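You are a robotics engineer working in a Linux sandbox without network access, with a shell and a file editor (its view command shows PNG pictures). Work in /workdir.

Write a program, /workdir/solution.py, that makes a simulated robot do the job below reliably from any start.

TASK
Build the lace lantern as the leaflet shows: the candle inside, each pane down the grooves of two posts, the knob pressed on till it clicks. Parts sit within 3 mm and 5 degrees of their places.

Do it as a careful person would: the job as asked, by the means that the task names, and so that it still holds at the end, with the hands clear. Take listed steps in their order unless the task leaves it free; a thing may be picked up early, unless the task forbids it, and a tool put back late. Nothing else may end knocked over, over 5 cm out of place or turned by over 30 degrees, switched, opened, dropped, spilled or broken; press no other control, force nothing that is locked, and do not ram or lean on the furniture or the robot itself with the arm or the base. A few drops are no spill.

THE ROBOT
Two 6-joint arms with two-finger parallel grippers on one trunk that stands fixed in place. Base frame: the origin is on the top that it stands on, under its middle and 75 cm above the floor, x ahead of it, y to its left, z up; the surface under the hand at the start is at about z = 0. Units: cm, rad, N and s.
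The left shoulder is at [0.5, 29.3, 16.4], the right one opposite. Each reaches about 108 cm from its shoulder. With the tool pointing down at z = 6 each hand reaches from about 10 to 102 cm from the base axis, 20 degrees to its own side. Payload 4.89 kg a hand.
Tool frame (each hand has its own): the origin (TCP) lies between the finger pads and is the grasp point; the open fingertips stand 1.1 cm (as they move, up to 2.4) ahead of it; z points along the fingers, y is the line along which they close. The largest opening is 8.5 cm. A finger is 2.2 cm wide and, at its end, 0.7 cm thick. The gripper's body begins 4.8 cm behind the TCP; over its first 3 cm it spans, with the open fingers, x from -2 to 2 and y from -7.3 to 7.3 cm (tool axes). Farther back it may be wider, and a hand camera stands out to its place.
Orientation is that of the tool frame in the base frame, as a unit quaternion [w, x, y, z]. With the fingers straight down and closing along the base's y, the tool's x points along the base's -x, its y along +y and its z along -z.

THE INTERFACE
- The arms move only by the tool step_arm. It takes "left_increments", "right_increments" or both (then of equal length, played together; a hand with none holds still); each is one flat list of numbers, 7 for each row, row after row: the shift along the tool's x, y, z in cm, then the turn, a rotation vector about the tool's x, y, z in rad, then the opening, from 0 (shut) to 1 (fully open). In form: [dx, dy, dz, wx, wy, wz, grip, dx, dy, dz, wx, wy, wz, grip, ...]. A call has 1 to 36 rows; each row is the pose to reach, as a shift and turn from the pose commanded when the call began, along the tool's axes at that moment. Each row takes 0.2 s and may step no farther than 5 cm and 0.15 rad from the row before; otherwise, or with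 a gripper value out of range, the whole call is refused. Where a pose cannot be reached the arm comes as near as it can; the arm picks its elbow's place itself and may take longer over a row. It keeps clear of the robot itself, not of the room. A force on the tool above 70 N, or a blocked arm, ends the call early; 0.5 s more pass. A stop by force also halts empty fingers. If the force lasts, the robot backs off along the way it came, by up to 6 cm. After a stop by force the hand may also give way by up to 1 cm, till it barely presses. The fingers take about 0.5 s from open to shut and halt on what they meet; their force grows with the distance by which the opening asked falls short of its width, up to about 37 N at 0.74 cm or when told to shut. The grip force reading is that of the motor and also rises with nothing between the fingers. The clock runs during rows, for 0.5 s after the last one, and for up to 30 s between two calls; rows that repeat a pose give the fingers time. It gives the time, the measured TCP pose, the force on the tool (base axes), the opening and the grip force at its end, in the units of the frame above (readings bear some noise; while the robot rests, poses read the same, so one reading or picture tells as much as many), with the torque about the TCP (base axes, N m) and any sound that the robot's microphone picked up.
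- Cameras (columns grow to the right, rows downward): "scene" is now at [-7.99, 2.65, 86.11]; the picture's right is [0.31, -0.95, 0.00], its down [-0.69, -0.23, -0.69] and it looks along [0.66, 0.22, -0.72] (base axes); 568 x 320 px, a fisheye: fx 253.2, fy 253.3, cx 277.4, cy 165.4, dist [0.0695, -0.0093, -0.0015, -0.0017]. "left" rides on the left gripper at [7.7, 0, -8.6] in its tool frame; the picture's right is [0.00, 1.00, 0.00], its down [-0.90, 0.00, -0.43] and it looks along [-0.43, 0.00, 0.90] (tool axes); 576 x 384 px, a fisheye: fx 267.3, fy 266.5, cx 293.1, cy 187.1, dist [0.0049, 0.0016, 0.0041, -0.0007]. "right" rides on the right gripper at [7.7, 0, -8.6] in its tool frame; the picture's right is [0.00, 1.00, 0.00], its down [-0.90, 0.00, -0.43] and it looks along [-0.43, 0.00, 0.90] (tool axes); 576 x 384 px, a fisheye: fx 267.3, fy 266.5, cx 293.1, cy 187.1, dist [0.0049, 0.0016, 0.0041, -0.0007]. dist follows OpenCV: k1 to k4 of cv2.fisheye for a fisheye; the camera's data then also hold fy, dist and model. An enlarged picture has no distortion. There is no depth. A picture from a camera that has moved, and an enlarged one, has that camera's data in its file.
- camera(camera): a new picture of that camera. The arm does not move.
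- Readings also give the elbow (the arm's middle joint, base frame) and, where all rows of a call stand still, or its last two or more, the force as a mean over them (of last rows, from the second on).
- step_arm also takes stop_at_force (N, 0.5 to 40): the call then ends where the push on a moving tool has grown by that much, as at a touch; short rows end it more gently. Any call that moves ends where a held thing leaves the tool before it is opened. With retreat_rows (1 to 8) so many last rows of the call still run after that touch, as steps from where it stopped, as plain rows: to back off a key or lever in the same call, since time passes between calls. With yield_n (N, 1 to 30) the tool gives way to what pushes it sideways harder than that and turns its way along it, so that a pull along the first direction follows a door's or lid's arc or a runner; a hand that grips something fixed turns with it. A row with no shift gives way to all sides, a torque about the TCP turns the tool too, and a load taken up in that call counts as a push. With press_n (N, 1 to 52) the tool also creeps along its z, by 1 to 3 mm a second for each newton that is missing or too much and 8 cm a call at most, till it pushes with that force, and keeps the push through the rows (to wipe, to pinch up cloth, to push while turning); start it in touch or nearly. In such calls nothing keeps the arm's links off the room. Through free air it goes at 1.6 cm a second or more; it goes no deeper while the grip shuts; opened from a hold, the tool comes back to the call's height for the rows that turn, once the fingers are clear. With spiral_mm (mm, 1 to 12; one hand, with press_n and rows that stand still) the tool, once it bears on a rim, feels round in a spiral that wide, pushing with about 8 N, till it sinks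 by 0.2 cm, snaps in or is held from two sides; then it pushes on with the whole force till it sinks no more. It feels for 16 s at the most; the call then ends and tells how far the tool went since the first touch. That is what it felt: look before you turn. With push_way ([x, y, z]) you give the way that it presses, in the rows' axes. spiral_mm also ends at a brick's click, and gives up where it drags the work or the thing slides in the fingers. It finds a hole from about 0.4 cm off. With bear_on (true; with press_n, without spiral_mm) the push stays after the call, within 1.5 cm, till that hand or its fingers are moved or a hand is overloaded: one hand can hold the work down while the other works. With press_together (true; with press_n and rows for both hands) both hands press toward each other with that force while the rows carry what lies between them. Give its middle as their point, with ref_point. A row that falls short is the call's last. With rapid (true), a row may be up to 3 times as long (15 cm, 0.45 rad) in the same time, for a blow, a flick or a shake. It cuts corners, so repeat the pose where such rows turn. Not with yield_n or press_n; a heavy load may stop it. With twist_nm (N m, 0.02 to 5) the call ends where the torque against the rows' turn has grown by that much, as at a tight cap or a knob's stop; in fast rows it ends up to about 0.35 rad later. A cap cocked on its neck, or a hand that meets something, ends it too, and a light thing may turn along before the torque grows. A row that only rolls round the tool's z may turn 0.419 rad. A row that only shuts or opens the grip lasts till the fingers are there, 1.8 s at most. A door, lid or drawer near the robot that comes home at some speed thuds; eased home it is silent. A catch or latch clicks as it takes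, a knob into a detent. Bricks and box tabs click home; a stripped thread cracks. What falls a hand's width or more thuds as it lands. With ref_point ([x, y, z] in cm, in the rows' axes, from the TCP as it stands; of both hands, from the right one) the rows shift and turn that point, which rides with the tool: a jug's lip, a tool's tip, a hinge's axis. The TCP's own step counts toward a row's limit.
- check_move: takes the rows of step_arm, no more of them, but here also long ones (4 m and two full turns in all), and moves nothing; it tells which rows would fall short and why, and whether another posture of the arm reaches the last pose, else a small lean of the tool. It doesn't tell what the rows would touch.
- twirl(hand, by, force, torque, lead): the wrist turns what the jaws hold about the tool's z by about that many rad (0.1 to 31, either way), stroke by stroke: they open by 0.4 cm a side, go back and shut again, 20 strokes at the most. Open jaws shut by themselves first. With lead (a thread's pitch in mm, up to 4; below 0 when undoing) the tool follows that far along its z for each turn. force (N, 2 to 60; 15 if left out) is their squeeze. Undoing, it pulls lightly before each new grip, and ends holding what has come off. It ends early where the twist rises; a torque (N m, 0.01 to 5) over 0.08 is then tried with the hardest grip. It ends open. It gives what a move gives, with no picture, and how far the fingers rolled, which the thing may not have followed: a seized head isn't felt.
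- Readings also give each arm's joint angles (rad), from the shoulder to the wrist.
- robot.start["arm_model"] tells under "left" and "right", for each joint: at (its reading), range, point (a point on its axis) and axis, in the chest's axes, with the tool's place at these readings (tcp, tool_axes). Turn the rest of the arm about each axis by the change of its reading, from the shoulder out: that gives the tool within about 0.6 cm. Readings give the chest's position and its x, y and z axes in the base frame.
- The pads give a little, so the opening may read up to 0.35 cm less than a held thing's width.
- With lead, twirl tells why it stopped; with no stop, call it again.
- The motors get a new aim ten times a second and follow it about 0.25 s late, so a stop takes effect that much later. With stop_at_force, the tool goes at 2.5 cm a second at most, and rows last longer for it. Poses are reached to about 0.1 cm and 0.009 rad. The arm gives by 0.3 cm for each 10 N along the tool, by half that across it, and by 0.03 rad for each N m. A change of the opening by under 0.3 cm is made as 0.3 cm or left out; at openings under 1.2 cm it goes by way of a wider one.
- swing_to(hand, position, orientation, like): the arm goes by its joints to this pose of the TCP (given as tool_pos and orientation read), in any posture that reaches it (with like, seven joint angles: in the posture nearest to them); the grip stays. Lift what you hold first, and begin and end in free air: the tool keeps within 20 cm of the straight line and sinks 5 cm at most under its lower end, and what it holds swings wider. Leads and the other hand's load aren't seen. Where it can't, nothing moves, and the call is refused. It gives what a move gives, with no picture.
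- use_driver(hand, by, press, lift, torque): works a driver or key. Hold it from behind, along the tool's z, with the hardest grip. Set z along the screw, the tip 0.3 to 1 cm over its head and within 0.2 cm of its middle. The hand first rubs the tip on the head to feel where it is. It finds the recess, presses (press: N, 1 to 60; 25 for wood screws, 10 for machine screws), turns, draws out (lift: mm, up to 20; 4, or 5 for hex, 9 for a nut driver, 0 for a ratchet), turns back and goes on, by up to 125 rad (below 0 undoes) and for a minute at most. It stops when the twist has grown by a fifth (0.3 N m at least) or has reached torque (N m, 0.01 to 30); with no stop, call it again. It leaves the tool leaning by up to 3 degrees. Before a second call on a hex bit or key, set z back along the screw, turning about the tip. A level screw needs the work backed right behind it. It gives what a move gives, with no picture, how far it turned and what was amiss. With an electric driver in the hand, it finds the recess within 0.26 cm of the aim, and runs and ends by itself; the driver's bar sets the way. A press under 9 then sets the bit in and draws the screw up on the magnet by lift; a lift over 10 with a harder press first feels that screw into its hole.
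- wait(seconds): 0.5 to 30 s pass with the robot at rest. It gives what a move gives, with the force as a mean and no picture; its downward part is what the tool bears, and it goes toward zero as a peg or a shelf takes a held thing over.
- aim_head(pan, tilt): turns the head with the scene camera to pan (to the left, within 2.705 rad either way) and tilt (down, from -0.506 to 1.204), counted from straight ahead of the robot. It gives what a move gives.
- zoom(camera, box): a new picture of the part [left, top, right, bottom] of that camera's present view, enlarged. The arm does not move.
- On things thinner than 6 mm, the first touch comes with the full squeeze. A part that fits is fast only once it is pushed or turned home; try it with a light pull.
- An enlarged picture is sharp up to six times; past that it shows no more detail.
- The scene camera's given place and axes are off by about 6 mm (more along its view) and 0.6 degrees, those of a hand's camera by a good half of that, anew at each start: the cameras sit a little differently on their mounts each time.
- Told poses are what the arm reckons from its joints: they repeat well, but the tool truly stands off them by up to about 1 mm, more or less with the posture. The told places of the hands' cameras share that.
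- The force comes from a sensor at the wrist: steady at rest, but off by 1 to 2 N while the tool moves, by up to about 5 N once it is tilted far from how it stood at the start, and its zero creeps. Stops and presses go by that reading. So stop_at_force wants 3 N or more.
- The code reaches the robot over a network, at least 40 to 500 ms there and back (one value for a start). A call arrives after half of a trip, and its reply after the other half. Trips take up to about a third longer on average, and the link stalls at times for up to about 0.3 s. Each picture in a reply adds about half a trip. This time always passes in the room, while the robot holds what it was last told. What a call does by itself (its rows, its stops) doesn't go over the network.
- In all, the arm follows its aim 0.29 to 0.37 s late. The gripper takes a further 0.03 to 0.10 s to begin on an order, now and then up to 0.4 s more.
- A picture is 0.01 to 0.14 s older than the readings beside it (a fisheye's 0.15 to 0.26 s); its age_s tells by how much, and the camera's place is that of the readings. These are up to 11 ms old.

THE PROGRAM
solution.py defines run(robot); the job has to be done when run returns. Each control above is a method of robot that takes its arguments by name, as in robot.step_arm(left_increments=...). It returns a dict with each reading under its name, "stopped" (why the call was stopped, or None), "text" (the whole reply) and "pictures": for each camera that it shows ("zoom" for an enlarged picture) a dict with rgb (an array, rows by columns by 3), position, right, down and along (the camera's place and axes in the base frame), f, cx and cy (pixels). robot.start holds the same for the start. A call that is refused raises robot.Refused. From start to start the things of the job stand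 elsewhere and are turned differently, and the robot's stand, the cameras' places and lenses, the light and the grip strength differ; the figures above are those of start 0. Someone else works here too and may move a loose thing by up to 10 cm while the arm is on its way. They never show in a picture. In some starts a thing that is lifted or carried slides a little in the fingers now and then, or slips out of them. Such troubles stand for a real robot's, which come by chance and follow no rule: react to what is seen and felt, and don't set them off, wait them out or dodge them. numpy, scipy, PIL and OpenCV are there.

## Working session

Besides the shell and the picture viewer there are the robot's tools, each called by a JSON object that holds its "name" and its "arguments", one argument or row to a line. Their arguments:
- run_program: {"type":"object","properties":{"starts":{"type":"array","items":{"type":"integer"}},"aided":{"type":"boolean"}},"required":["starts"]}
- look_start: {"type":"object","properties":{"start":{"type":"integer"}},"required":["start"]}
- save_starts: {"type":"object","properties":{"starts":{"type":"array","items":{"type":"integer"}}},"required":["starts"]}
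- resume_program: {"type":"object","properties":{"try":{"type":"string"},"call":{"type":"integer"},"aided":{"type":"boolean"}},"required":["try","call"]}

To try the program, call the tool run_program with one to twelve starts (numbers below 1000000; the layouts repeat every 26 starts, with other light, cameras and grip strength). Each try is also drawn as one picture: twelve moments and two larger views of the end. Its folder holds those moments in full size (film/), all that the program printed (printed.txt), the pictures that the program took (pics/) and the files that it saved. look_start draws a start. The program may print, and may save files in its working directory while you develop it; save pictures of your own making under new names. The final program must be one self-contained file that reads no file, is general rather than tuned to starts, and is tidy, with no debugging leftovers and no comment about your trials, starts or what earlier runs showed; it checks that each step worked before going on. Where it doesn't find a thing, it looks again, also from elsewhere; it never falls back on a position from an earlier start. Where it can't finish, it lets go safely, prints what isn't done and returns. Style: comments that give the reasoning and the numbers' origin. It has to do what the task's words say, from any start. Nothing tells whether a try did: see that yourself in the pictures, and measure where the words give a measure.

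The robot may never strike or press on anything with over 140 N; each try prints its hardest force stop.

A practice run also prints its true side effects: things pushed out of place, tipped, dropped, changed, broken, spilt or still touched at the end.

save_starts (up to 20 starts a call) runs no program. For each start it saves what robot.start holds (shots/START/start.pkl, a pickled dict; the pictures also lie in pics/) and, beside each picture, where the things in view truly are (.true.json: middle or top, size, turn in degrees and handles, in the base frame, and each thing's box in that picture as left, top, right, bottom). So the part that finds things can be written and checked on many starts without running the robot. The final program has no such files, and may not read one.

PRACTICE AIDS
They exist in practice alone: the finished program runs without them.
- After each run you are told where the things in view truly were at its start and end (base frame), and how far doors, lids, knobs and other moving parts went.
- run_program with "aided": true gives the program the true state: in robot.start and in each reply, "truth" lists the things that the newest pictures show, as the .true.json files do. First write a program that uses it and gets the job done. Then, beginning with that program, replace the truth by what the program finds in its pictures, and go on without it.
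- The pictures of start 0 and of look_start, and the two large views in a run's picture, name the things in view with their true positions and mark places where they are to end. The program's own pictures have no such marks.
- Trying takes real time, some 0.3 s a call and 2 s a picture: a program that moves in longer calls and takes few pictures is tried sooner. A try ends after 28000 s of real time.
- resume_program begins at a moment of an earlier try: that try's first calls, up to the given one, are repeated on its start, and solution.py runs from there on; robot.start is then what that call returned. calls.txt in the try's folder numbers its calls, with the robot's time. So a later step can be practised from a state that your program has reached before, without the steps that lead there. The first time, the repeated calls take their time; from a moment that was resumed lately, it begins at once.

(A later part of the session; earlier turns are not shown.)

View /workdir/dev/sheet.png

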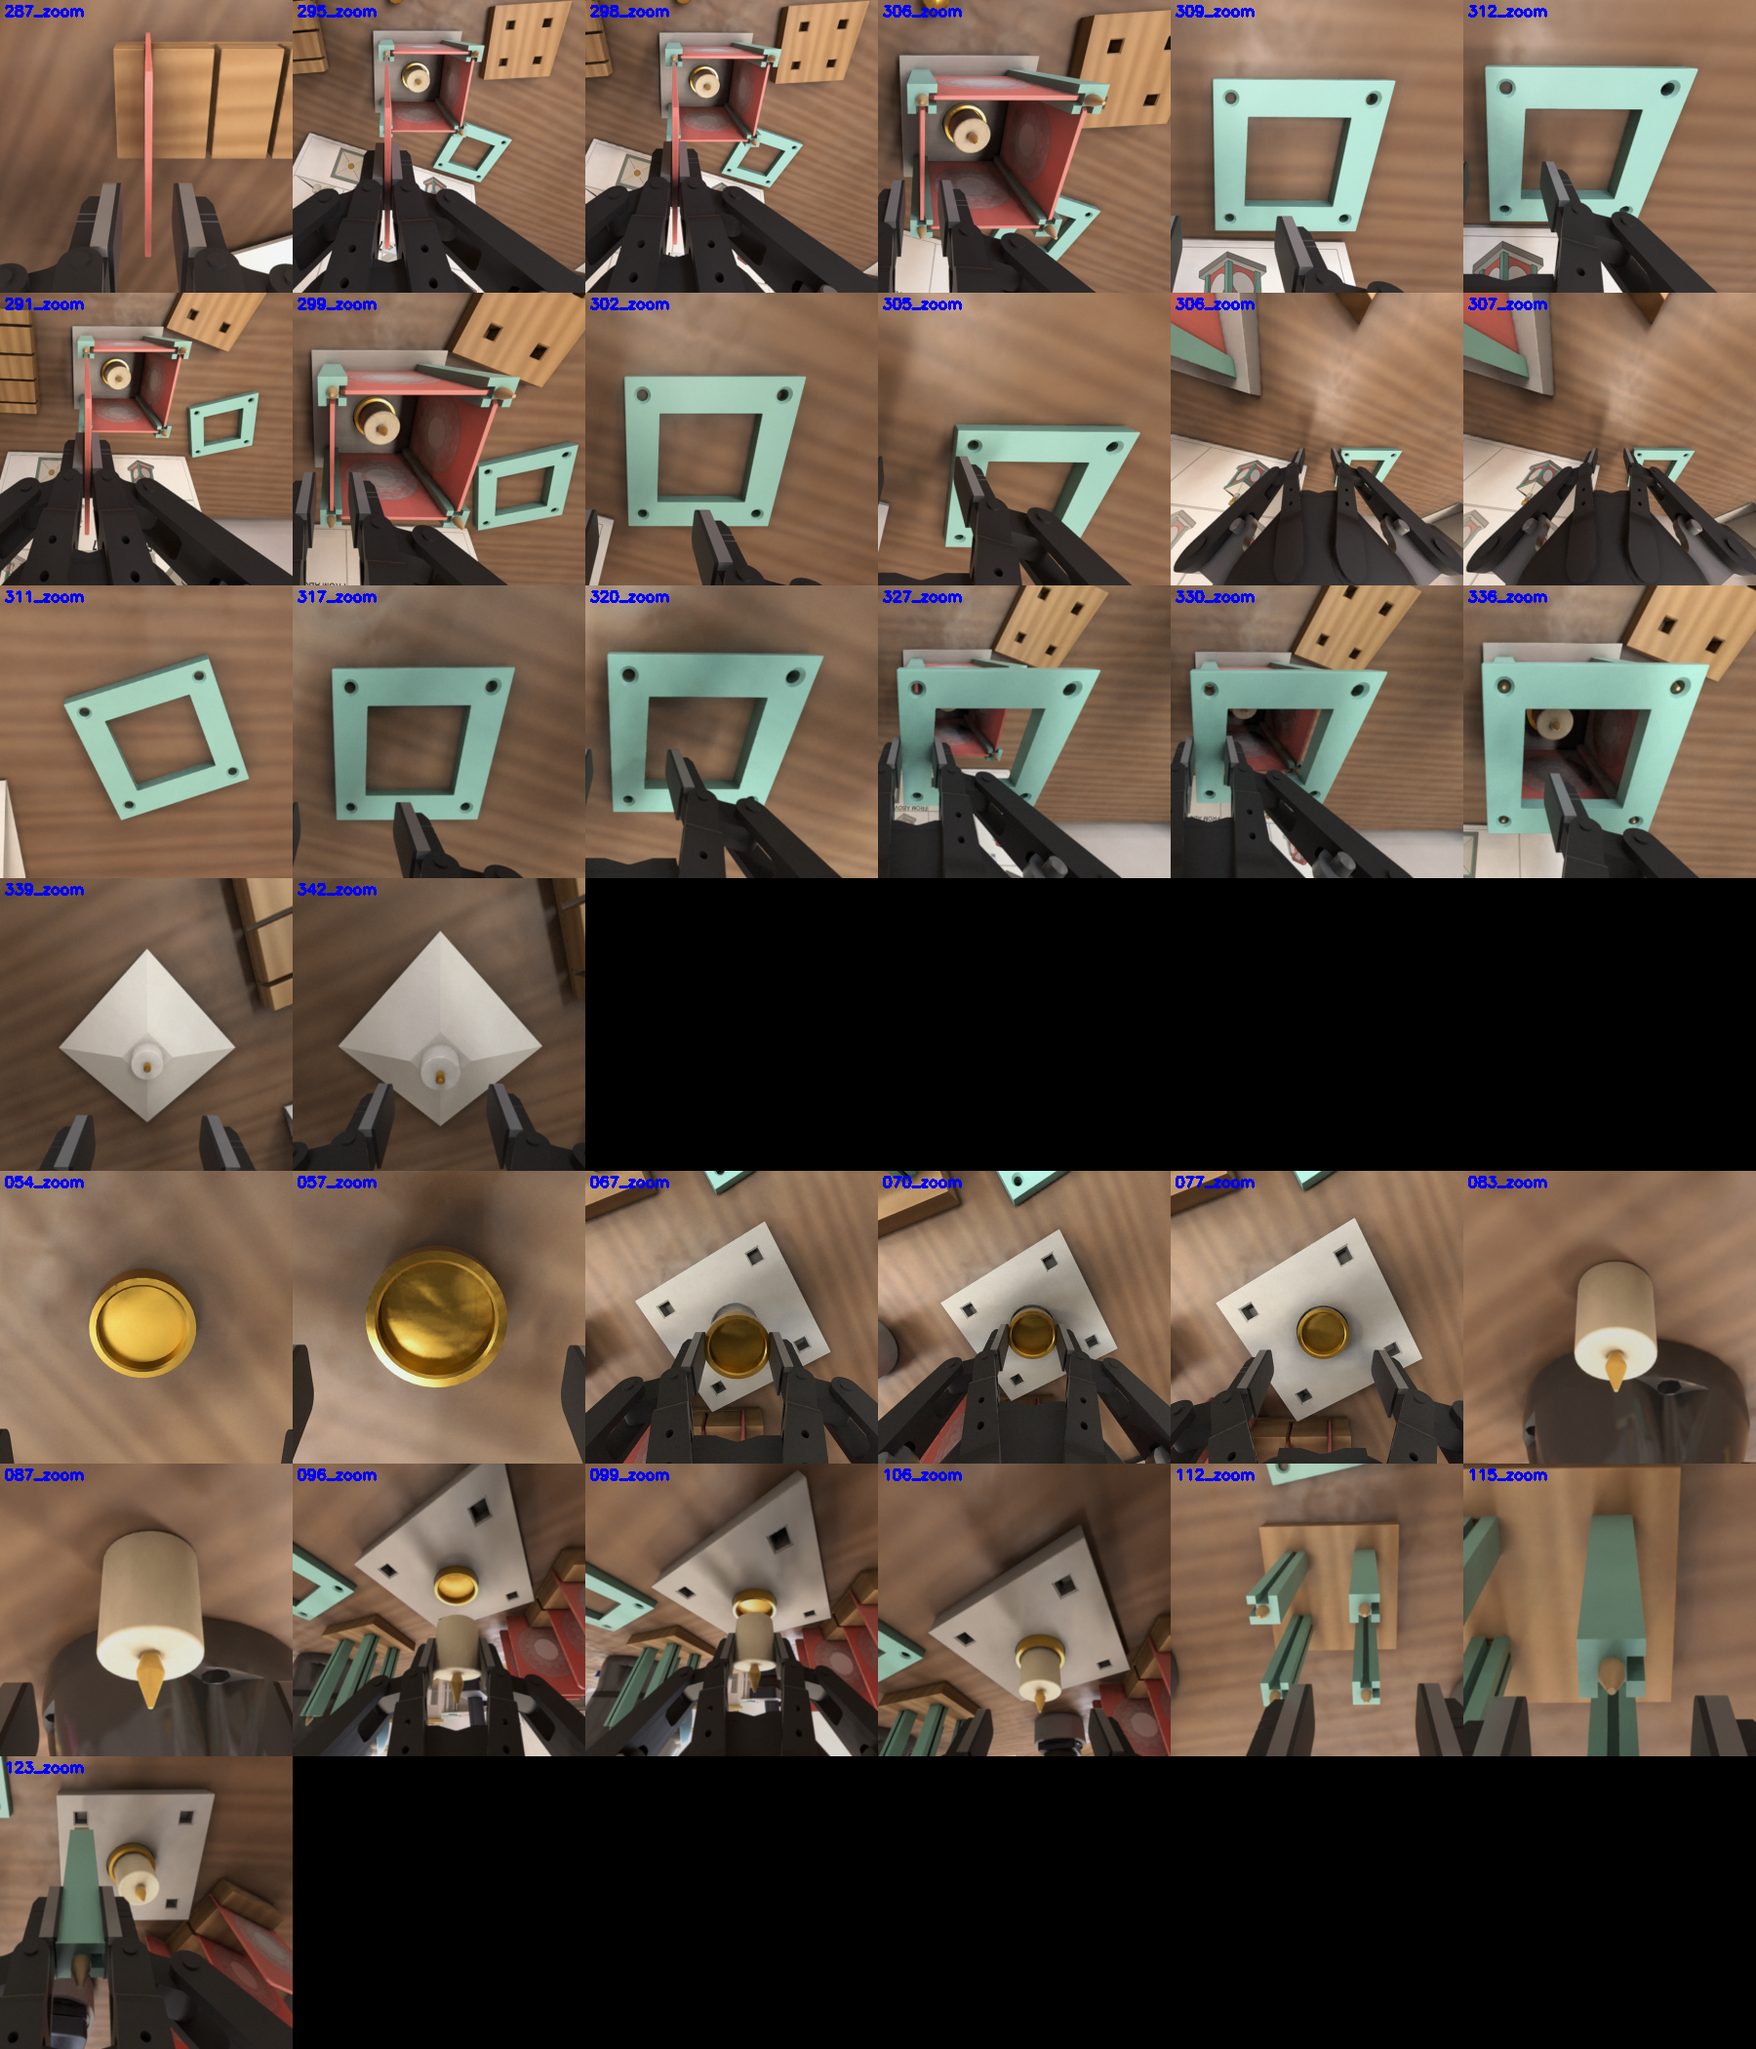

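```bash
cd /workdir; sed -n 1335,1510p solution.py
```

```text
# --------------------------------------------------------------------------
# The robot: arms and cameras
# --------------------------------------------------------------------------

class Trouble(Exception):
    """A step didn't go as planned; the robot looks again and has another go."""


class Stuck(Exception):
    """The job can't go on."""


# The camera mast between the arms: foot, bracket, leaning pole, head, and the stretch that the controller
# keeps the elbows well off.
MAST = [rod(np.zeros(3), 6 * UP, 4.6),
        block((-10, -2.8, 6), (7.4, 2.8, 11.5)),
        rod(np.array([0.0, 0, 11]), np.array([-10.0, 0, 83]), 4.5),
        rod(np.array([-9.0, 0, 83]), np.array([-9.0, 0, 88]), 9.0),
        rod(np.array([-7.0, 0, 38]), np.array([-9.0, 0, 56]), 7.0)]


class Arm:
    """One arm: its readings, its moves, and what it holds."""

    def __init__(self, robot, name):
        self.robot, self.name = robot, name
        root = np.add(robot.start["chest position"], robot.start["arm_model"][name]["point"][0])
        self.linkage = Linkage(1 if name == "right" else -1, root)
        self.note(robot.start)
        self.aim = self.T                   # the pose last commanded, from which rows are counted
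        self.opening = self.width           # the opening asked of the fingers
        self.load, self.hold = None, None   # the piece in the hand and its pose in the tool frame
        self.grasp = self.first_hold = self.held_width = self.partner = self.camera = None
        self.regripped = False              # whether it has already taken a new hold of its load
        self.heard = ""                     # sounds picked up during its moves

    def note(self, reply):
        w, x, y, z = reply[self.name + "_orientation"]
        self.T = pose(reply[self.name + "_tool_pos"], Rotation.from_quat([x, y, z, w]).as_rotvec())
        self.q = np.delete(reply[self.name + "_joint angles"], 2)       # of the seven told, the third is always 0
        self.width = reply[self.name + "_width"]
        self.force = np.array(reply[self.name + "_contact_force"])
        self.reply = reply

    def rows(self, poses):
        """The argument of step_arm or check_move for these poses."""
        grip = min(self.opening / FULL_OPENING, 1.0)
        steps = [inverse(self.aim) @ T for T in poses]
        return {self.name + "_increments": [float(v) for T in steps for v in (*T[:3, 3], *turn_of(T), grip)]}

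    def play(self, poses, checked=False, **options):
        """Runs one row for each pose. Returns why the robot stopped short, if it did."""
        poses = list(poses)
        while poses:
            # A call takes 36 rows, and its turns have to stay under half a turn.
            turned = np.cumsum([0] + [np.linalg.norm(turn_of(inverse(a) @ b)) for a, b in zip(poses, poses[1:36])])
            count = int(np.sum(turned < 2.8))
            try:
                if checked and not self.can(poses[:count]):
                    raise Trouble(f"the {self.name} arm can't take that way")
                self.note(self.robot.step_arm(**self.rows(poses[:count]), **options))
            except self.robot.Refused as refusal:
                raise Trouble(f"a move was refused ({refusal})") from None
            self.reckon([self.aim, *poses[:count]])
            self.heard += f" {self.reply.get('heard', '')}"
            if self.load:
                self.mind_load()
            if self.reply["stopped"]:
                return self.reply["stopped"]
            poses = poses[count:]
        return None

    def mind_load(self):
        """Keeps track of the part in the hand. If it slips out, the fingers may yet catch a thin tip on its top."""
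        piece = self.load
        piece.T = self.T @ self.hold
        if self.width > 0.6 * self.held_width and "left the tool" not in (self.reply["stopped"] or ""):
            return
        self.note(self.robot.wait(seconds=1.0))     # for the fingers to close on whatever is left
        if self.width < 0.15:
            piece.astray, self.load = True, None
            raise Trouble(f"the {piece.kind.name} left the fingers")
        if self.width < 0.6 * self.held_width:
            # The kit's tips are about 1 cm tall; the next look at the hand measures how far it has really sunk.
            sunk = piece.points()[:, 2].max() - carry(self.T, fingertip(self.width) * UP)[2] - 0.8
            piece.T, self.held_width = shifted(piece.T, -sunk * UP), self.width
            self.hold = inverse(self.T) @ piece.T
        raise Trouble(f"the {piece.kind.name} has slid in the fingers")

    def reckon(self, poses):
        """Keeps track of the commanded pose. The tool comes to rest within 1 mm of it, now on this side
        and now on that, so a single reading only nudges the estimate."""
        if self.reply["stopped"]:
            way = np.vstack([between(a, b, 12) for a, b in zip(poses, poses[1:])])
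            poses = [way[np.linalg.norm(way[:, :3, 3] - self.T[:3, 3], axis=1).argmin()]]
        off = inverse(poses[-1]) @ self.T
        near = np.linalg.norm(off[:3, 3]) < 0.3 and np.linalg.norm(turn_of(off)) < 0.02
        reset = "now the measured" in (self.reply["stopped"] or "")
        self.aim = between(poses[-1], self.T, 6)[1] if near and not reset else self.T

    def follow(self, legs):
        """Travels along legs of joint rows, easing into and out of each."""
        pace, poses = 3.5 if self.load else 4.5, []
        for leg in legs:
            way = self.linkage.chain(leg)[0]
            # Rows needed: within the limits of 5 cm and 0.15 rad, and with no joint turning much faster.
            effort = np.cumsum([0] + [max(np.linalg.norm(b[:3, 3] - a[:3, 3]) / pace,
                                          np.linalg.norm(turn_of(inverse(a) @ b)) / 0.135, np.abs(turn).max() / 0.16)
                                      for a, b, turn in zip(way, way[1:], np.diff(leg, axis=0))])
            if effort[-1] > 0.01:
                count = int(np.ceil(effort[-1])) + 2
                speed = np.minimum(np.minimum(np.arange(count, 0, -1), np.arange(count) + 1) / 3, 1)
                marks = np.cumsum(speed) / speed.sum() * effort[-1]
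                poses += list(self.linkage.chain(np.column_stack([np.interp(marks, effort, j) for j in leg.T]))[0])
        if poses:
            self.expect(self.play(poses, checked=True), poses[-1])

    def can(self, poses):
        """Whether the controller, which also keeps the robot clear of itself, would follow these poses."""
        rows = self.rows(poses)
        # Past half a turn, a rotation vector flips over, which would count as a long way round.
        vectors = np.reshape(rows[self.name + "_increments"], (-1, 7))[:, 3:6]
        jumps = np.flatnonzero(np.linalg.norm(np.diff(vectors, axis=0), axis=1) > 3)
        rows = self.rows(poses[:jumps[0] + 1]) if len(jumps) else rows
        return "fall short" not in self.robot.check_move(**rows)["text"]

    def expect(self, stopped, T):
        if stopped or np.linalg.norm(self.T[:3, 3] - T[:3, 3]) > 1.5:
            raise Trouble(f"the {self.name} arm stopped short ({stopped})")

    def line(self, T, pace):
        move = inverse(self.aim) @ T
        rows = max(np.linalg.norm(move[:3, 3]) / pace, np.linalg.norm(turn_of(move)) / 0.08)
        return list(between(self.aim, T, 2 + int(rows))[1:])

    def go(self, T, pace=2.0):
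        """A straight move, at `pace` cm a row, and a row at rest for the arm to settle."""
        self.expect(self.play(self.line(T, pace) + [T]), T)

    def feel(self, T, force, pace):
        """A straight move that ends at a touch. Returns whether it did."""
        return bool(self.play(self.line(T, pace), stop_at_force=force))

    def grip(self, opening):
        self.opening = opening
        self.play([self.aim])

    def screens(self):
        """The arm as it hides things from another camera."""
        middles, radii = self.linkage.spheres(self.q, hand_spheres(self.width))
        feet = [self.linkage.root * (1, 1, share) for share in (0, 0.3, 0.6, 1.1)]
        return Balls(np.vstack([middles[0], feet]), np.r_[radii + 0.5, np.full(4, 7.4)])

    def own_screens(self):
        """The arm as it hides things from its own camera: inner links, palm, and each finger's pad and links."""
        balls, tip, half = self.screens(), fingertip(self.width), self.width / 2
        inner = np.r_[:sum(LINK_SPHERES[:3]), -4:0]
        screens = [Balls(balls.middles[inner], balls.radii[inner]),
                   Solid.box((-2, -4, -9), (1.5, 4, -5.3)).moved(self.T)]
        for T in (self.T, self.T @ pose(turn=(0, 0, np.pi))):
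            screens += [Solid.box((-1.15, half + 0.03, tip - 3.9), (1.15, half + 1.1, tip + 0.05)).moved(T),
                        Solid.box((-2.0, half + 0.3, -9), (2.0, 7.5, tip - 3.6)).moved(T)]
        return screens


class Camera:
    """The head's camera, or that of `arm`."""

    def __init__(self, robot, name, arms, arm=None):
        self.robot, self.name, self.arms, self.arm = robot, name, arms, arm
        self.mount = np.eye(4)      # how it truly sits, from how it is told to
        self.in_tool = inverse(arm.T) @ View(robot.start["pictures"][name]).told if arm else None
        self.table = None
        self.wide = self.dress(robot.start["pictures"][name])
        self.table = self.wide.table = table_colour(self.wide)
```

```bash
cd /workdir; sed -n 420,900p solution.py
```

```text
    shape = Shape()
    shape.ring(1.9, 4.4, 40)
    shape.ring(1.9, 0.0, 24)
    shape.barrel(1.9, 0.0, 1.9, 4.4, 8)
    shape.barrel(0.45, 5.1, 0.08, 6.4, 3)                           # the flame
    return shape


def post_shape():
    """The grooves face +x and +y: 0.4 wide, 0.5 deep, flaring to 0.77 at the top."""
    shape = Shape()
    half, mouth, floor, foot, top = 0.9, 0.385, 0.4, 1.5, 13.5
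    section = [(-half, -half), (half, -half), (half, -mouth), (floor, -mouth), (floor, mouth), (half, mouth),
               (half, half), (mouth, half), (mouth, floor), (-mouth, floor), (-mouth, half), (-half, half)]
    shape.loop(np.array([(x, y, top) for x, y in section]), 0.2)
    shape.loop(square(half, foot), 0.4)
    for corner in square(half, foot):
        shape.line(corner, corner + (top - foot) * UP, 1.0)
    for side in (-0.2, 0.2):
        shape.line((half, side, foot), (half, side, top - 0.7), 1.5)
        shape.line((side, half, foot), (side, half, top - 0.7), 1.5)
    shape.solids += [Solid.box([-half, -half, foot], [half, half, top]), Solid.taper(8, 0.37, top, 0.25, 14.6)]
    return shape


def pane_shape():
    shape = Shape()
    half, thick, top, bevel = 4.75, 0.15, 11.95, 0.35
    for y in (-thick, thick):
        shape.line((bevel - half, y, top), (half - bevel, y, top), 0.45)
        for x in (-half, half):
            shape.line((x, y, bevel), (x, y, top - bevel), 1.0)
    for side in (-1, 1):
        for x, z in ((half - bevel, top), (half, top - bevel), (half, bevel)):
            shape.line((side * x, -thick, z), (side * x, thick, z), 0.1)
    shape.solids += [Solid.box([-half, -thick, bevel], [half, thick, top - bevel]),
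                     Solid.box([bevel - half, -thick, 0], [half - bevel, thick, top])]
    return shape


def frame_shape():
    shape = Shape()
    shape.loop(square(6.5, 1.2), 0.6)
    shape.loop(square(3.9, 1.2), 0.6)
    shape.loop(square(6.5, 0.0), 1.5)
    for turned in turns(4):
        shape.ring(0.62, 1.2, 6, *carry(turned, (PITCH, PITCH, 0))[:2])
        shape.solids.append(Solid.box([3.9, -6.5, 0], [6.5, 6.5, 1.2]).moved(turned))
    return shape


def roof_shape():
    """A plug 0.9 tall under the eaves fits the frame's window; the collar carries the knob's pin."""
    shape = Shape()
    shape.loop(square(6.0, 1.3), 0.5)
    shape.loop(square(6.0, 0.9), 1.5)
    shape.loop(square(3.82, 0.9), 1.0)
    shape.loop(square(3.62, 0.0), 1.0)
    for eave, ridge in zip(square(6.0, 1.3), square(1.6, 4.1)):
        shape.line(eave, ridge, 1.2)
    shape.ring(1.3, 6.0, 20)
    shape.barrel(1.3, 4.1, 1.3, 6.0, 3)
    shape.barrel(0.3, 6.0, 0.3, 6.8, 2)
    shape.solids += [Solid.taper(4, 3.62, 0.0, 3.82, 0.9), Solid.taper(4, 6.0, 0.9, 6.0, 1.3),
                     Solid.taper(4, 6.0, 1.3, 1.6, 4.1)]
    return shape


def knob_shape():
    shape = Shape()
    shape.ring(1.38, 2.6, 36)
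    shape.ring(1.38, 1.4, 36)
    shape.ring(0.8, 0.0, 12)
    shape.barrel(1.38, 1.4, 1.38, 2.6, 4)
    shape.barrel(1.38, 2.6, 0.53, 3.13, 2)
    shape.barrel(0.8, 0.0, 0.8, 1.4, 3)
    return shape


def board_shape():
    """The posts are stored in its four sockets."""
    shape = Shape()
    shape.loop(square(6.0, 2.2), 1.0)
    for x, y, _ in square(3.0, 0):
        shape.loop(square(0.615, 2.09, x, y), 0.4)
    shape.solids.append(Solid.box([-6, -6, 0], [6, 6, 2.08]))
    return shape


RACK_SLOTS = (-6.75, -2.25, 2.25, 6.75)


def rack_shape():
    """The panes are stored in its four slots, which are open at both ends."""
    shape = Shape()
    shape.loop(square(1, 3.0) * (4, 9, 1), 1.0)
    for y, side in itertools.product(RACK_SLOTS, (-0.2, 0.2)):
        shape.line((-4, y + side, 3), (4, y + side, 3), 1.6)
    shape.solids.append(Solid.box([-4, -9, 0], [4, 9, 3]))
    return shape


def pads_shape():
    """The finger pads as the hand's camera sees them at the full opening, in the tool frame."""
    shape = Shape()
    half, rubber, tip, root = 4.26, 0.16, 1.04, -2.71
    for side in (-1, 1):
        shape.line((1.097, side * (half + rubber), tip - 0.5), (1.097, side * (half + rubber), root), 0.15)
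        shape.line((-1.097, side * half, tip - 0.5), (-1.097, side * half, root), 0.15)
        shape.line((-0.7, side * half, tip), (0.7, side * half, tip), 0.1)
        shape.line((1.097, side * (half + rubber), root), (1.097, side * (half + 0.67), root), 0.06)
        shape.line((-1.097, side * half, root), (-1.097, side * (half + 0.25), root), 0.06)
    return shape


LEAFLET_FACE = pose((0, -9.8, 0.5), (np.radians(60), 0, 0))         # an A3 sheet leaning back on a stand


def leaflet_shape():
    shape = Shape()
    shape.loop(carry(LEAFLET_FACE, [(-21, 0, 0), (21, 0, 0), (21, 30, 0), (-21, 30, 0)]), 1.2)
    shape.solids.append(Solid.box([-21, 0, -0.3], [21, 30, 0]).moved(LEAFLET_FACE))
    return shape


def block(low, high, T=np.eye(4)):
    """A box for clearance checks: its middle's pose and its half sizes."""
    low, high = np.asarray(low, float), np.asarray(high, float)
    return T @ pose((low + high) / 2), (high - low) / 2


def column(half, z0, z1):
    return block((-half, -half, z0), (half, half, z1))


class Kind:
    """What is known of one kind of thing.

    colour: its colour class; period: the yaw after which it looks the same (0 if round);
    skin: points on it that show that colour; halo: points just off it, which don't;
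    blocks: boxes around it; holds: the kind and the poses of the parts that stand in it."""

    def __init__(self, name, shape, colour, period, skin, halo, blocks, holds=(None, ())):
        self.name, self.shape, self.colour, self.period = name, shape, colour, period
        self.skin, self.halo = np.reshape(skin, (-1, 3)), np.reshape(halo, (-1, 3))
        self.blocks, self.holds = blocks, holds
        # Points at most 2.5 cm apart that fill its boxes.
        self.points = np.vstack([
            carry(T, list(itertools.product(*(np.linspace(-h, h, 2 + int(h / 1.25)) for h in half))))
            for T, half in blocks])
        self.height = self.points[:, 2].max()


class Piece:
    """One thing on the table. While it stands in a `holder` (the board, the rack or the lantern's base),
    `place` is its proper pose in that holder's frame."""

    def __init__(self, kind, T):
        self.kind, self.T = kind, T
        self.holder = self.place = None
        self.astray = False         # it has left the fingers or its place, and T no longer holds

    def seat(self, holder, place):
        self.holder, self.place, self.T = holder, place, holder.T @ place

    def built_in(self):
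        return self.holder is not None and self.holder.kind is BASE

    def stands(self):
        """Whether it stands upright on the table, rather than lying as it fell."""
        return tilt_of(self.T) < 0.06 and self.T[2, 3] < 0.7

    def lies_at(self, T):
        """Whether it is within the job's 3 mm and 5 degrees of a pose; a round part may be turned about its axis."""
        off = inverse(T) @ self.T
        turn = np.linalg.norm(turn_of(off)) if self.kind.period else tilt_of(off)
        return np.linalg.norm(self.middle() - carry(T, self.kind.height / 2 * UP)) < 0.3 and turn < np.radians(5)

    def middle(self):
        return carry(self.T, self.kind.height / 2 * UP)

    def solids(self):
        return [solid.moved(self.T) for solid in self.kind.shape.solids]

    def blocks(self):
        return [(self.T @ T, half) for T, half in self.kind.blocks]

    def points(self):
        return carry(self.T, self.kind.points)


BASE = Kind("base", base_shape(), "pale", QUARTER,
            np.vstack([circle(4.0, 2.2, 8), square(6.7, 2.2), circle(6.7, 2.2, 12)]),
            np.vstack([circle(11.5, 2.2), square(9, 2.2)]), [column(7.5, 0, 2.2)])
CUP = Kind("cup", cup_shape(), "gold", 0, np.vstack([circle(2.1, 1.7), circle(1, 1, 4)]), circle(3.9, 1.0),
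           [column(2.4, 0, 1.7)])
CANDLE = Kind("candle", candle_shape(), "pale", 0, np.vstack([circle(1.4, 4.4, 8), circle(1.2, 2, 6)]),
              circle(3.8, 2.5), [column(1.9, 0, 4.4), column(0.5, 4.4, 6.4)])
POST = Kind("post", post_shape(), "mint", QUARTER, [(0, 0, z) for z in (4, 6.5, 9, 11.5)], [],
            [column(0.9, 1.5, 13.5), column(0.6, 0, 14.65)])
PANE = Kind("pane", pane_shape(), "red", np.pi,
            [(x, 0, z) for x in (-4.2, 0, 4.2) for z in (10.6, 11.5)] + [(-4.2, 0, 6), (4.2, 0, 6)], [],
            [block((-4.75, -0.15, 0), (4.75, 0.15, 11.95))])
FRAME = Kind("frame", frame_shape(), "mint", QUARTER,
             [carry(T, [(PITCH, y, 1.2) for y in (-3.6, -1.2, 1.2, 3.6)]) for T in turns(4)],
             np.vstack([circle(2.5, 1.2, 6), circle(10, 1.2, 8)]),
             [block((3.9, -6.5, 0), (6.5, 6.5, 1.2), T) for T in turns(4)])
ROOF = Kind("roof", roof_shape(), "pale", QUARTER,
            np.vstack([circle(3.0, 3.0, 6), circle(5.2, 1.7, 8), square(5.2, 1.7)]),
            np.vstack([circle(9.5, 1.3), square(7.2, 1.3)]),
            [column(6.0, 0, 2.0), column(4.9, 0, 3.0), column(3.3, 0, 3.6), column(2.4, 0, 4.1),
             column(1.3, 0, 6.0), column(0.3, 0, 7.0)])
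KNOB = Kind("knob", knob_shape(), "gold", 0, np.vstack([circle(1.0, 2.2, 8), circle(0.4, 2.8, 3)]), circle(2.8, 1.8),
            [column(0.8, 0, 1.4), column(1.4, 1.4, 3.13)])
BOARD = Kind("post board", board_shape(), "mint", QUARTER, [], [(0, 0, 7), *circle(7.5, 7, 8)],
             [column(6, 0, 2.2)], (POST, [level(x, y, 0.7) for x, y, _ in square(3, 0)]))
RACK = Kind("pane rack", rack_shape(), "red", np.pi, [], square(1, 11.5) * (6.5, 8, 1),
            [block((-4, -9, 0), (4, 9, 3))], (PANE, [level(0, y, 0.6) for y in RACK_SLOTS]))
PADS = Kind("finger pads", pads_shape(), None, 0, [], [], [block((-1.1, -5, -2.7), (1.1, 5, 1.1))])
LEAFLET = Kind("leaflet", leaflet_shape(), "pale", 2 * np.pi,
               carry(LEAFLET_FACE, [(x, y, 0) for x in (-19, -9, 0, 9, 19) for y in (2, 10, 26)]),
               [(x, -13, 0) for x in (-18, -9, 0, 9, 18)] + [(-24, -8, 0), (24, -8, 0)],
               [block((-21.5, 0, -4), (21.5, 30.5, 0.7), LEAFLET_FACE), block((-21.5, 2, 0), (21.5, 10, 22))])


# --------------------------------------------------------------------------
# Reach and clearance. The controller doesn't keep the arms off the room, so
# every move is first tried on this model. Lengths follow the robot's arm_model.
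# --------------------------------------------------------------------------

UPPER_ARM, FOREARM, WRIST, HAND = 42.5, 39.2, 10.0, 24.2
SHOULDER_IN, ELBOW_IN, WRIST_IN = 13.8, 0.7, 13.4       # sideways offsets, toward the trunk
SHOULDER_SWEEP = 21.8                                   # the shoulder's cap circles this far out
# The joints' ranges less a reserve, and short of the stretched elbow and the folded wrist.
JOINT_LOW = np.array([-2.9, -1.0, 0.3, -1.1, 0.35, -2.95])
JOINT_HIGH = np.array([2.9, 1.9, 2.75, 4.7, 2.79, 2.95])
LEVERS = np.array([25, 20, 15, 8, 8, 4])                # checks per rad of each joint: one every 2 to 3 cm
# Shoulder, upper arm, elbow, forearm and the wrist's three links: their thickness as the cameras show it,
# and how many spheres fill each.
LINK_RADII = np.array([6.0, 5.5, 6.0, 4.3, 4.3, 4.3, 4.3])
LINK_SPHERES = (4, 8, 4, 9, 4, 3, 5)
FULL_OPENING = 8.52     # as the open hand reads
LINK_MARGIN = 1.2       # covers the links' estimated thickness and a first sighting's error
SELF_MARGIN = 3.2       # as much as check_move wants between the open hand and its own arm
TRAVEL_MARGIN = 2.0     # the hand lags its aim at speed and cuts corners by about 1 cm


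def fingertip(width):
    """How far the tips stand ahead of the TCP: they swing on links 5.7 cm long."""
    return 2.4 - 5.7 * (1 - np.sqrt(1 - (width / 11.4 - 0.1) ** 2))


def hand_spheres(*widths):
    """Rows of x, y, z, radius in the tool frame: the camera, then pads and finger links at these openings."""
    spheres = [(7.7, 0, -10.0, 2.8), (4.5, 0, -12.0, 2.8)]
    for width, side in itertools.product(widths, (-1, 1)):
        tip, half = fingertip(width), width / 2
        spheres += [(x, side * (half + radius), tip - back, radius)
                    for x in (-0.65, 0.65) for back, radius in ((0.45, 0.45), (1.7, 0.5), (3.0, 0.65))]
        spheres += [(0, side * (half + 1.6), tip - 5.2, 1.7), (0, side * (4.2 + 0.15 * width), -7.0, 2.1)]
    return np.array(spheres)


class Boxes:
    """Obstacles: boxes, each with a pose, half sizes and a rounding radius."""

    def __init__(self, blocks):
        self.axes = np.hstack([b[0][:3, :3] for b in blocks]).astype(np.float32)
        self.middles = np.concatenate([b[0][:3, 3] @ b[0][:3, :3] for b in blocks]).astype(np.float32)
        self.halves = np.concatenate([b[1] for b in blocks]).astype(np.float32)
        self.roundings = np.array([b[2] if len(b) > 2 else 0 for b in blocks], np.float32)

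    def distances(self, points):
        outside = np.abs(points.reshape(-1, 3).astype(np.float32) @ self.axes - self.middles) - self.halves
        outside = np.maximum(outside, 0) ** 2
        distances = np.sqrt(outside[:, 0::3] + outside[:, 1::3] + outside[:, 2::3]) - self.roundings
        return distances.reshape(points.shape[:-1] + (-1,))


def rod(start, end, radius):
    """A box without thickness, rounded by `radius`."""
    along = unit(end - start)
    across = unit(np.cross(along, np.eye(3)[np.abs(along).argmin()]))
    T = pose((start + end) / 2)
    T[:3, :3] = np.column_stack([across, np.cross(along, across), along])
    return T, np.array([0, 0, np.linalg.norm(end - start) / 2]), radius


class Linkage:
    """One arm's six joints, in the posture that it starts in: elbow up, hand below the wrist."""

    def __init__(self, side, root):
        self.side, self.root = side, np.asarray(root, float)
        self.feet = [rod(at * (1, 1, 0), at + UP, 7.0) for at in (self.root, self.root * (1, -1, 1))]     # of both arms

    def plane(self, heading):
        """The level directions along the arm's plane, and across it toward the trunk."""
        cos, sin = np.cos(heading), np.sin(heading)
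        return np.stack([cos, sin, 0 * cos], -1), self.side * np.stack([-sin, cos, 0 * cos], -1)

    def joints(self, poses, least=0.0):
        """Joint rows for tool poses, or None if one is out of reach or has less leeway than `least`."""
        poses = np.reshape(poses, (-1, 4, 4))
        x, z = poses[:, :3, 0], poses[:, :3, 2]
        wrist = poses[:, :3, 3] - HAND * z - self.root
        radius = np.hypot(wrist[:, 0], wrist[:, 1])
        if radius.min() < WRIST_IN:
            return None
        heading = np.arctan2(wrist[:, 1], wrist[:, 0]) - self.side * np.arcsin(WRIST_IN / radius)
        ahead, inward = self.plane(heading)
        link = unit(self.side * np.cross(z, inward))
        out, up = np.sum((wrist - WRIST * link) * ahead, 1), wrist[:, 2] - WRIST * link[:, 2]
        cosine = (out ** 2 + up ** 2 - UPPER_ARM ** 2 - FOREARM ** 2) / (2 * UPPER_ARM * FOREARM)
        elbow = np.arccos(np.clip(cosine, -1, 1))
        lean = np.arctan2(out, up) - np.arctan2(FOREARM * np.sin(elbow), UPPER_ARM + FOREARM * np.cos(elbow))
        dip = np.arctan2(-link[:, 2], np.sum(link * ahead, 1))
        roll = self.side * np.arctan2(np.sum(np.cross(x, link) * z, 1), -np.sum(link * x, 1))
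        q = np.column_stack([wrap(self.side * heading), lean, elbow, lean + elbow - dip,
                             np.arccos(np.clip(np.sum(z * inward, 1), -1, 1)), roll])
        return q if self.leeway(q) > least and np.abs(np.diff(q, axis=0)).max(initial=0) < 1.5 else None

    @staticmethod
    def leeway(q):
        """About how many rad joint rows keep within their ranges, and the wrist 10 cm ahead of the shoulder's
        axis: over that axis, the controller may flip the arm into another posture."""
        _, lean, elbow, pitch = np.reshape(q, (-1, 6)).T[:4]
        ahead = UPPER_ARM * np.sin(lean) + FOREARM * np.sin(lean + elbow) + WRIST * np.cos(lean + elbow - pitch)
        return min(np.min(q - JOINT_LOW), np.min(JOINT_HIGH - q), (ahead.min() - 10) / UPPER_ARM)

    def retreat(self, q, T):
        """Joint rows on the straight way from a posture to a pose, or None. They may use up a little of the reserve."""
        (here,), _ = self.chain(q)
        count = 2 + int(np.linalg.norm((T - here)[:3, 3]) / 2)
        return self.joints(between(here, T, count), min(self.leeway(q), 0) - 0.05)

    def chain(self, q):
        """Tool poses for joint rows, and the two ends of each link."""
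        turn, lean, elbow, pitch, swivel, roll = np.reshape(q, (-1, 6)).T[:, :, None]
        ahead, inward = self.plane(self.side * turn[:, 0])
        knee = self.root + UPPER_ARM * (np.sin(lean) * ahead + np.cos(lean) * UP)
        cuff = knee + FOREARM * (np.sin(lean + elbow) * ahead + np.cos(lean + elbow) * UP)
        dip = lean + elbow - pitch
        link = np.cos(dip) * ahead - np.sin(dip) * UP
        z = np.cos(swivel) * inward - np.sin(swivel) * (np.sin(dip) * ahead + np.cos(dip) * UP)
        x = -np.cos(roll) * link - self.side * np.sin(roll) * np.cross(z, link)
        wrist = cuff + WRIST_IN * inward + WRIST * link
        poses = np.tile(np.eye(4), (len(z), 1, 1))
        poses[:, :3] = np.stack([x, np.cross(z, x), z, wrist + HAND * z], -1)
        cap = (SHOULDER_SWEEP - LINK_RADII[0]) * inward
        links = [(self.root + 0 * cap, self.root + cap),
                 (self.root + SHOULDER_IN * inward, knee + SHOULDER_IN * inward),
                 (knee + cap, knee), (knee + ELBOW_IN * inward, cuff + ELBOW_IN * inward),
                 (cuff - inward, cuff + WRIST_IN * inward), (wrist - (WRIST + 2.5) * link, wrist),
                 (wrist - 3 * z, wrist + (HAND - 10) * z)]
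        return poses, np.array(links)

    def spheres(self, q, hand):
        """Middles (for each joint row) and radii of the spheres that fill the links and `hand`."""
        poses, links = self.chain(q)
        middles = [start[:, None] + np.linspace(0, 1, count)[:, None] * (end - start)[:, None]
                   for (start, end), count in zip(links, LINK_SPHERES)]
        middles.append(hand[:, :3] @ poses[:, :3, :3].transpose(0, 2, 1) + poses[:, None, :3, 3])
        return np.concatenate(middles, 1), np.r_[np.repeat(LINK_RADII, LINK_SPHERES), hand[:, 3]]

    def blocks(self, q):
        """The arm as an obstacle to its partner, with the extra room that the controller wants between them."""
        (T,), links = self.chain(q)
        hand = block((-2, -7.3, -8), (2, 7.3, 2.4), T), block((0, -2.8, -14), (10.5, 2.8, -7), T)
        return ([rod(start[0], end[0], radius + LINK_MARGIN) for (start, end), radius in zip(links, LINK_RADII)] +
                [(*box, LINK_MARGIN) for box in hand])


class Clearance:
    """How an arm fits among obstacles, with its hand opened to `widths` and the points `load` in it."""

    def __init__(self, linkage, blocks, widths, margin, load=np.zeros((0, 3))):
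        self.linkage, self.boxes, self.feet = linkage, Boxes(blocks), Boxes(linkage.feet)
        real = np.vstack([hand_spheres(*widths), np.c_[load, np.zeros(len(load))]])
        # The controller reckons with wide open fingers, so their spheres follow; they only count against the arm.
        self.hand = np.vstack([real, hand_spheres(FULL_OPENING)[2:]])
        self.bulky = sum(LINK_SPHERES) + 2                          # links and camera, before the fingers
        self.wanted = np.r_[np.full(self.bulky, max(LINK_MARGIN, margin - 0.5)), np.full(len(real) - 2, margin),
                            np.full(len(self.hand) - len(real), -99)]

    def spare(self, q):
        """For each joint row, the room beyond the margin between each sphere and each obstacle."""
        middles, radii = self.linkage.spheres(q, self.hand)
        room = self.boxes.distances(middles) - (radii + self.wanted)[:, None]
        # From the last link on, the arm can also meet the feet, and itself as far as its forearm.
        inner, outer = sum(LINK_SPHERES[:4]), sum(LINK_SPHERES[:-1])
        own = np.linalg.norm(middles[:, outer:, None] - middles[:, None, :inner], axis=3) - radii[:inner]
        own = np.concatenate([own, self.feet.distances(middles[:, outer:])], 2).min(2) - radii[outer:] - SELF_MARGIN
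        return np.dstack([room, np.pad(own, ((0, 0), (outer, 0)), constant_values=99)])

    def rating(self, poses):
        """What it costs to work at these poses, and their joint rows: tight spots and joints near their ends count."""
        q = self.linkage.joints(poses)
        if q is None:
            return np.inf, None
        spare = self.spare(q).min(axis=0)
        room, own = spare[:self.bulky, :-1].min(), spare[:, -1].min()
        # The links' thickness is only estimated, so their margins may be eaten into where nothing else will do.
        if spare[self.bulky:, :-1].min() < 0 or room < -0.6 or own < -0.9:
            return np.inf, None
        strain = np.maximum(0.3 - np.minimum(q - JOINT_LOW, JOINT_HIGH - q).min(0), 0).sum()
        return max(2 - room, 0) ** 2 + 10 * max(0.5 - own, 0) ** 2 + 6 * strain, q

    def passes(self, rows):
        """Whether joint rows keep the margins, or at least come no closer to anything than the first row."""
        spare = self.spare(rows)
        return np.all(spare >= np.minimum(spare[0], 0) - 0.1)

    def route(self, start, goal, detours=400):
        """Legs of joint rows from one posture to another, or None.

        Where either end is closer to a thing than the margin, the way may be just as close to it."""
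        allowed = np.minimum(self.spare(np.array([start, goal])).min(0), 0) - 0.1
        least = min(self.linkage.leeway(start), 0) - 0.05

        def clear(leg):
            return (leg is not None and self.linkage.leeway(leg) > least and
                    all(np.all(self.spare(rows) >= allowed) for rows in (leg[::5], leg)))

        def swing(q0, q1):
            return np.linspace(q0, q1, 2 + int(np.abs(q1 - q0) @ LEVERS))

        def rise(q, height):
            (T,), _ = self.linkage.chain(q)
            climb = height - T[2, 3]
            return q[None] if climb < 0.5 else self.linkage.retreat(q, shifted(T, climb * UP))

        def branch(tree, via):
            """Joins a posture to a tree, which lists a rise and the stops from there to each of its postures."""
            for first, stops in sorted(tree, key=lambda node: np.abs(node[1][-1] - via) @ LEVERS)[:3]:
                if clear(swing(stops[-1], via)):
                    tree.append((first, [*stops, via]))
                    return tree[-1]
            return None

        def taut(stops):
            """Legs through as few of the stops as will do."""
            far = next((n for n in range(len(stops) - 1, 1, -1) if clear(swing(stops[0], stops[n]))), 1)
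            return [swing(stops[0], stops[far])] + (taut(stops[far:]) if far < len(stops) - 1 else [])

        # Mostly it will do to rise, swing over and come down; the lowest such way is taken.
        out, back = [], []
        for height in (0, 14, 20, 26, 31, 36, 42, 48):
            first, last = rise(start, height), rise(goal, height)
            if clear(first) and clear(last) and clear(swing(first[-1], last[-1])):
                return [first, swing(first[-1], last[-1]), last[::-1]]
            for tree, leg in ((out, first), (back, last)):
                if clear(leg) and not (tree and len(leg) == 1):
                    tree.append((leg, [leg[-1]]))
        # Else trees grow from both ends, by stops ever farther off the direct way, till they meet.
        chance = np.random.default_rng(0)
        for attempt in range(detours if out and back else 0):
            first, last = (tree[chance.integers(len(tree))][1][-1] for tree in (out, back))
            wide = min(attempt / 40, 1)
            turn, lean, elbow, roll = chance.uniform((-wide, -0.6, -0.5, -wide), (wide, 0.3, 0.5, wide))
            via = first + chance.uniform(-0.2, 1.2, 6) * (last - first) + (turn, lean, elbow, lean + elbow, 0, roll)
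            via = np.clip(via, JOINT_LOW, JOINT_HIGH)
            if 20 < self.linkage.chain(via)[0][0, 2, 3] < 55 and clear(via[None]):
                there, onward = branch(out, via), branch(back, via)
                if there and onward:
                    return [there[0], *taut(there[1] + onward[1][-2::-1]), onward[0][::-1]]
        return None


# --------------------------------------------------------------------------
# Finding things in pictures
# --------------------------------------------------------------------------

def screens_of(pieces):
    return [solid for piece in pieces for solid in piece.solids()]


def move_together(pieces, motion):
    for piece in pieces:
        piece.T = motion @ piece.T
```

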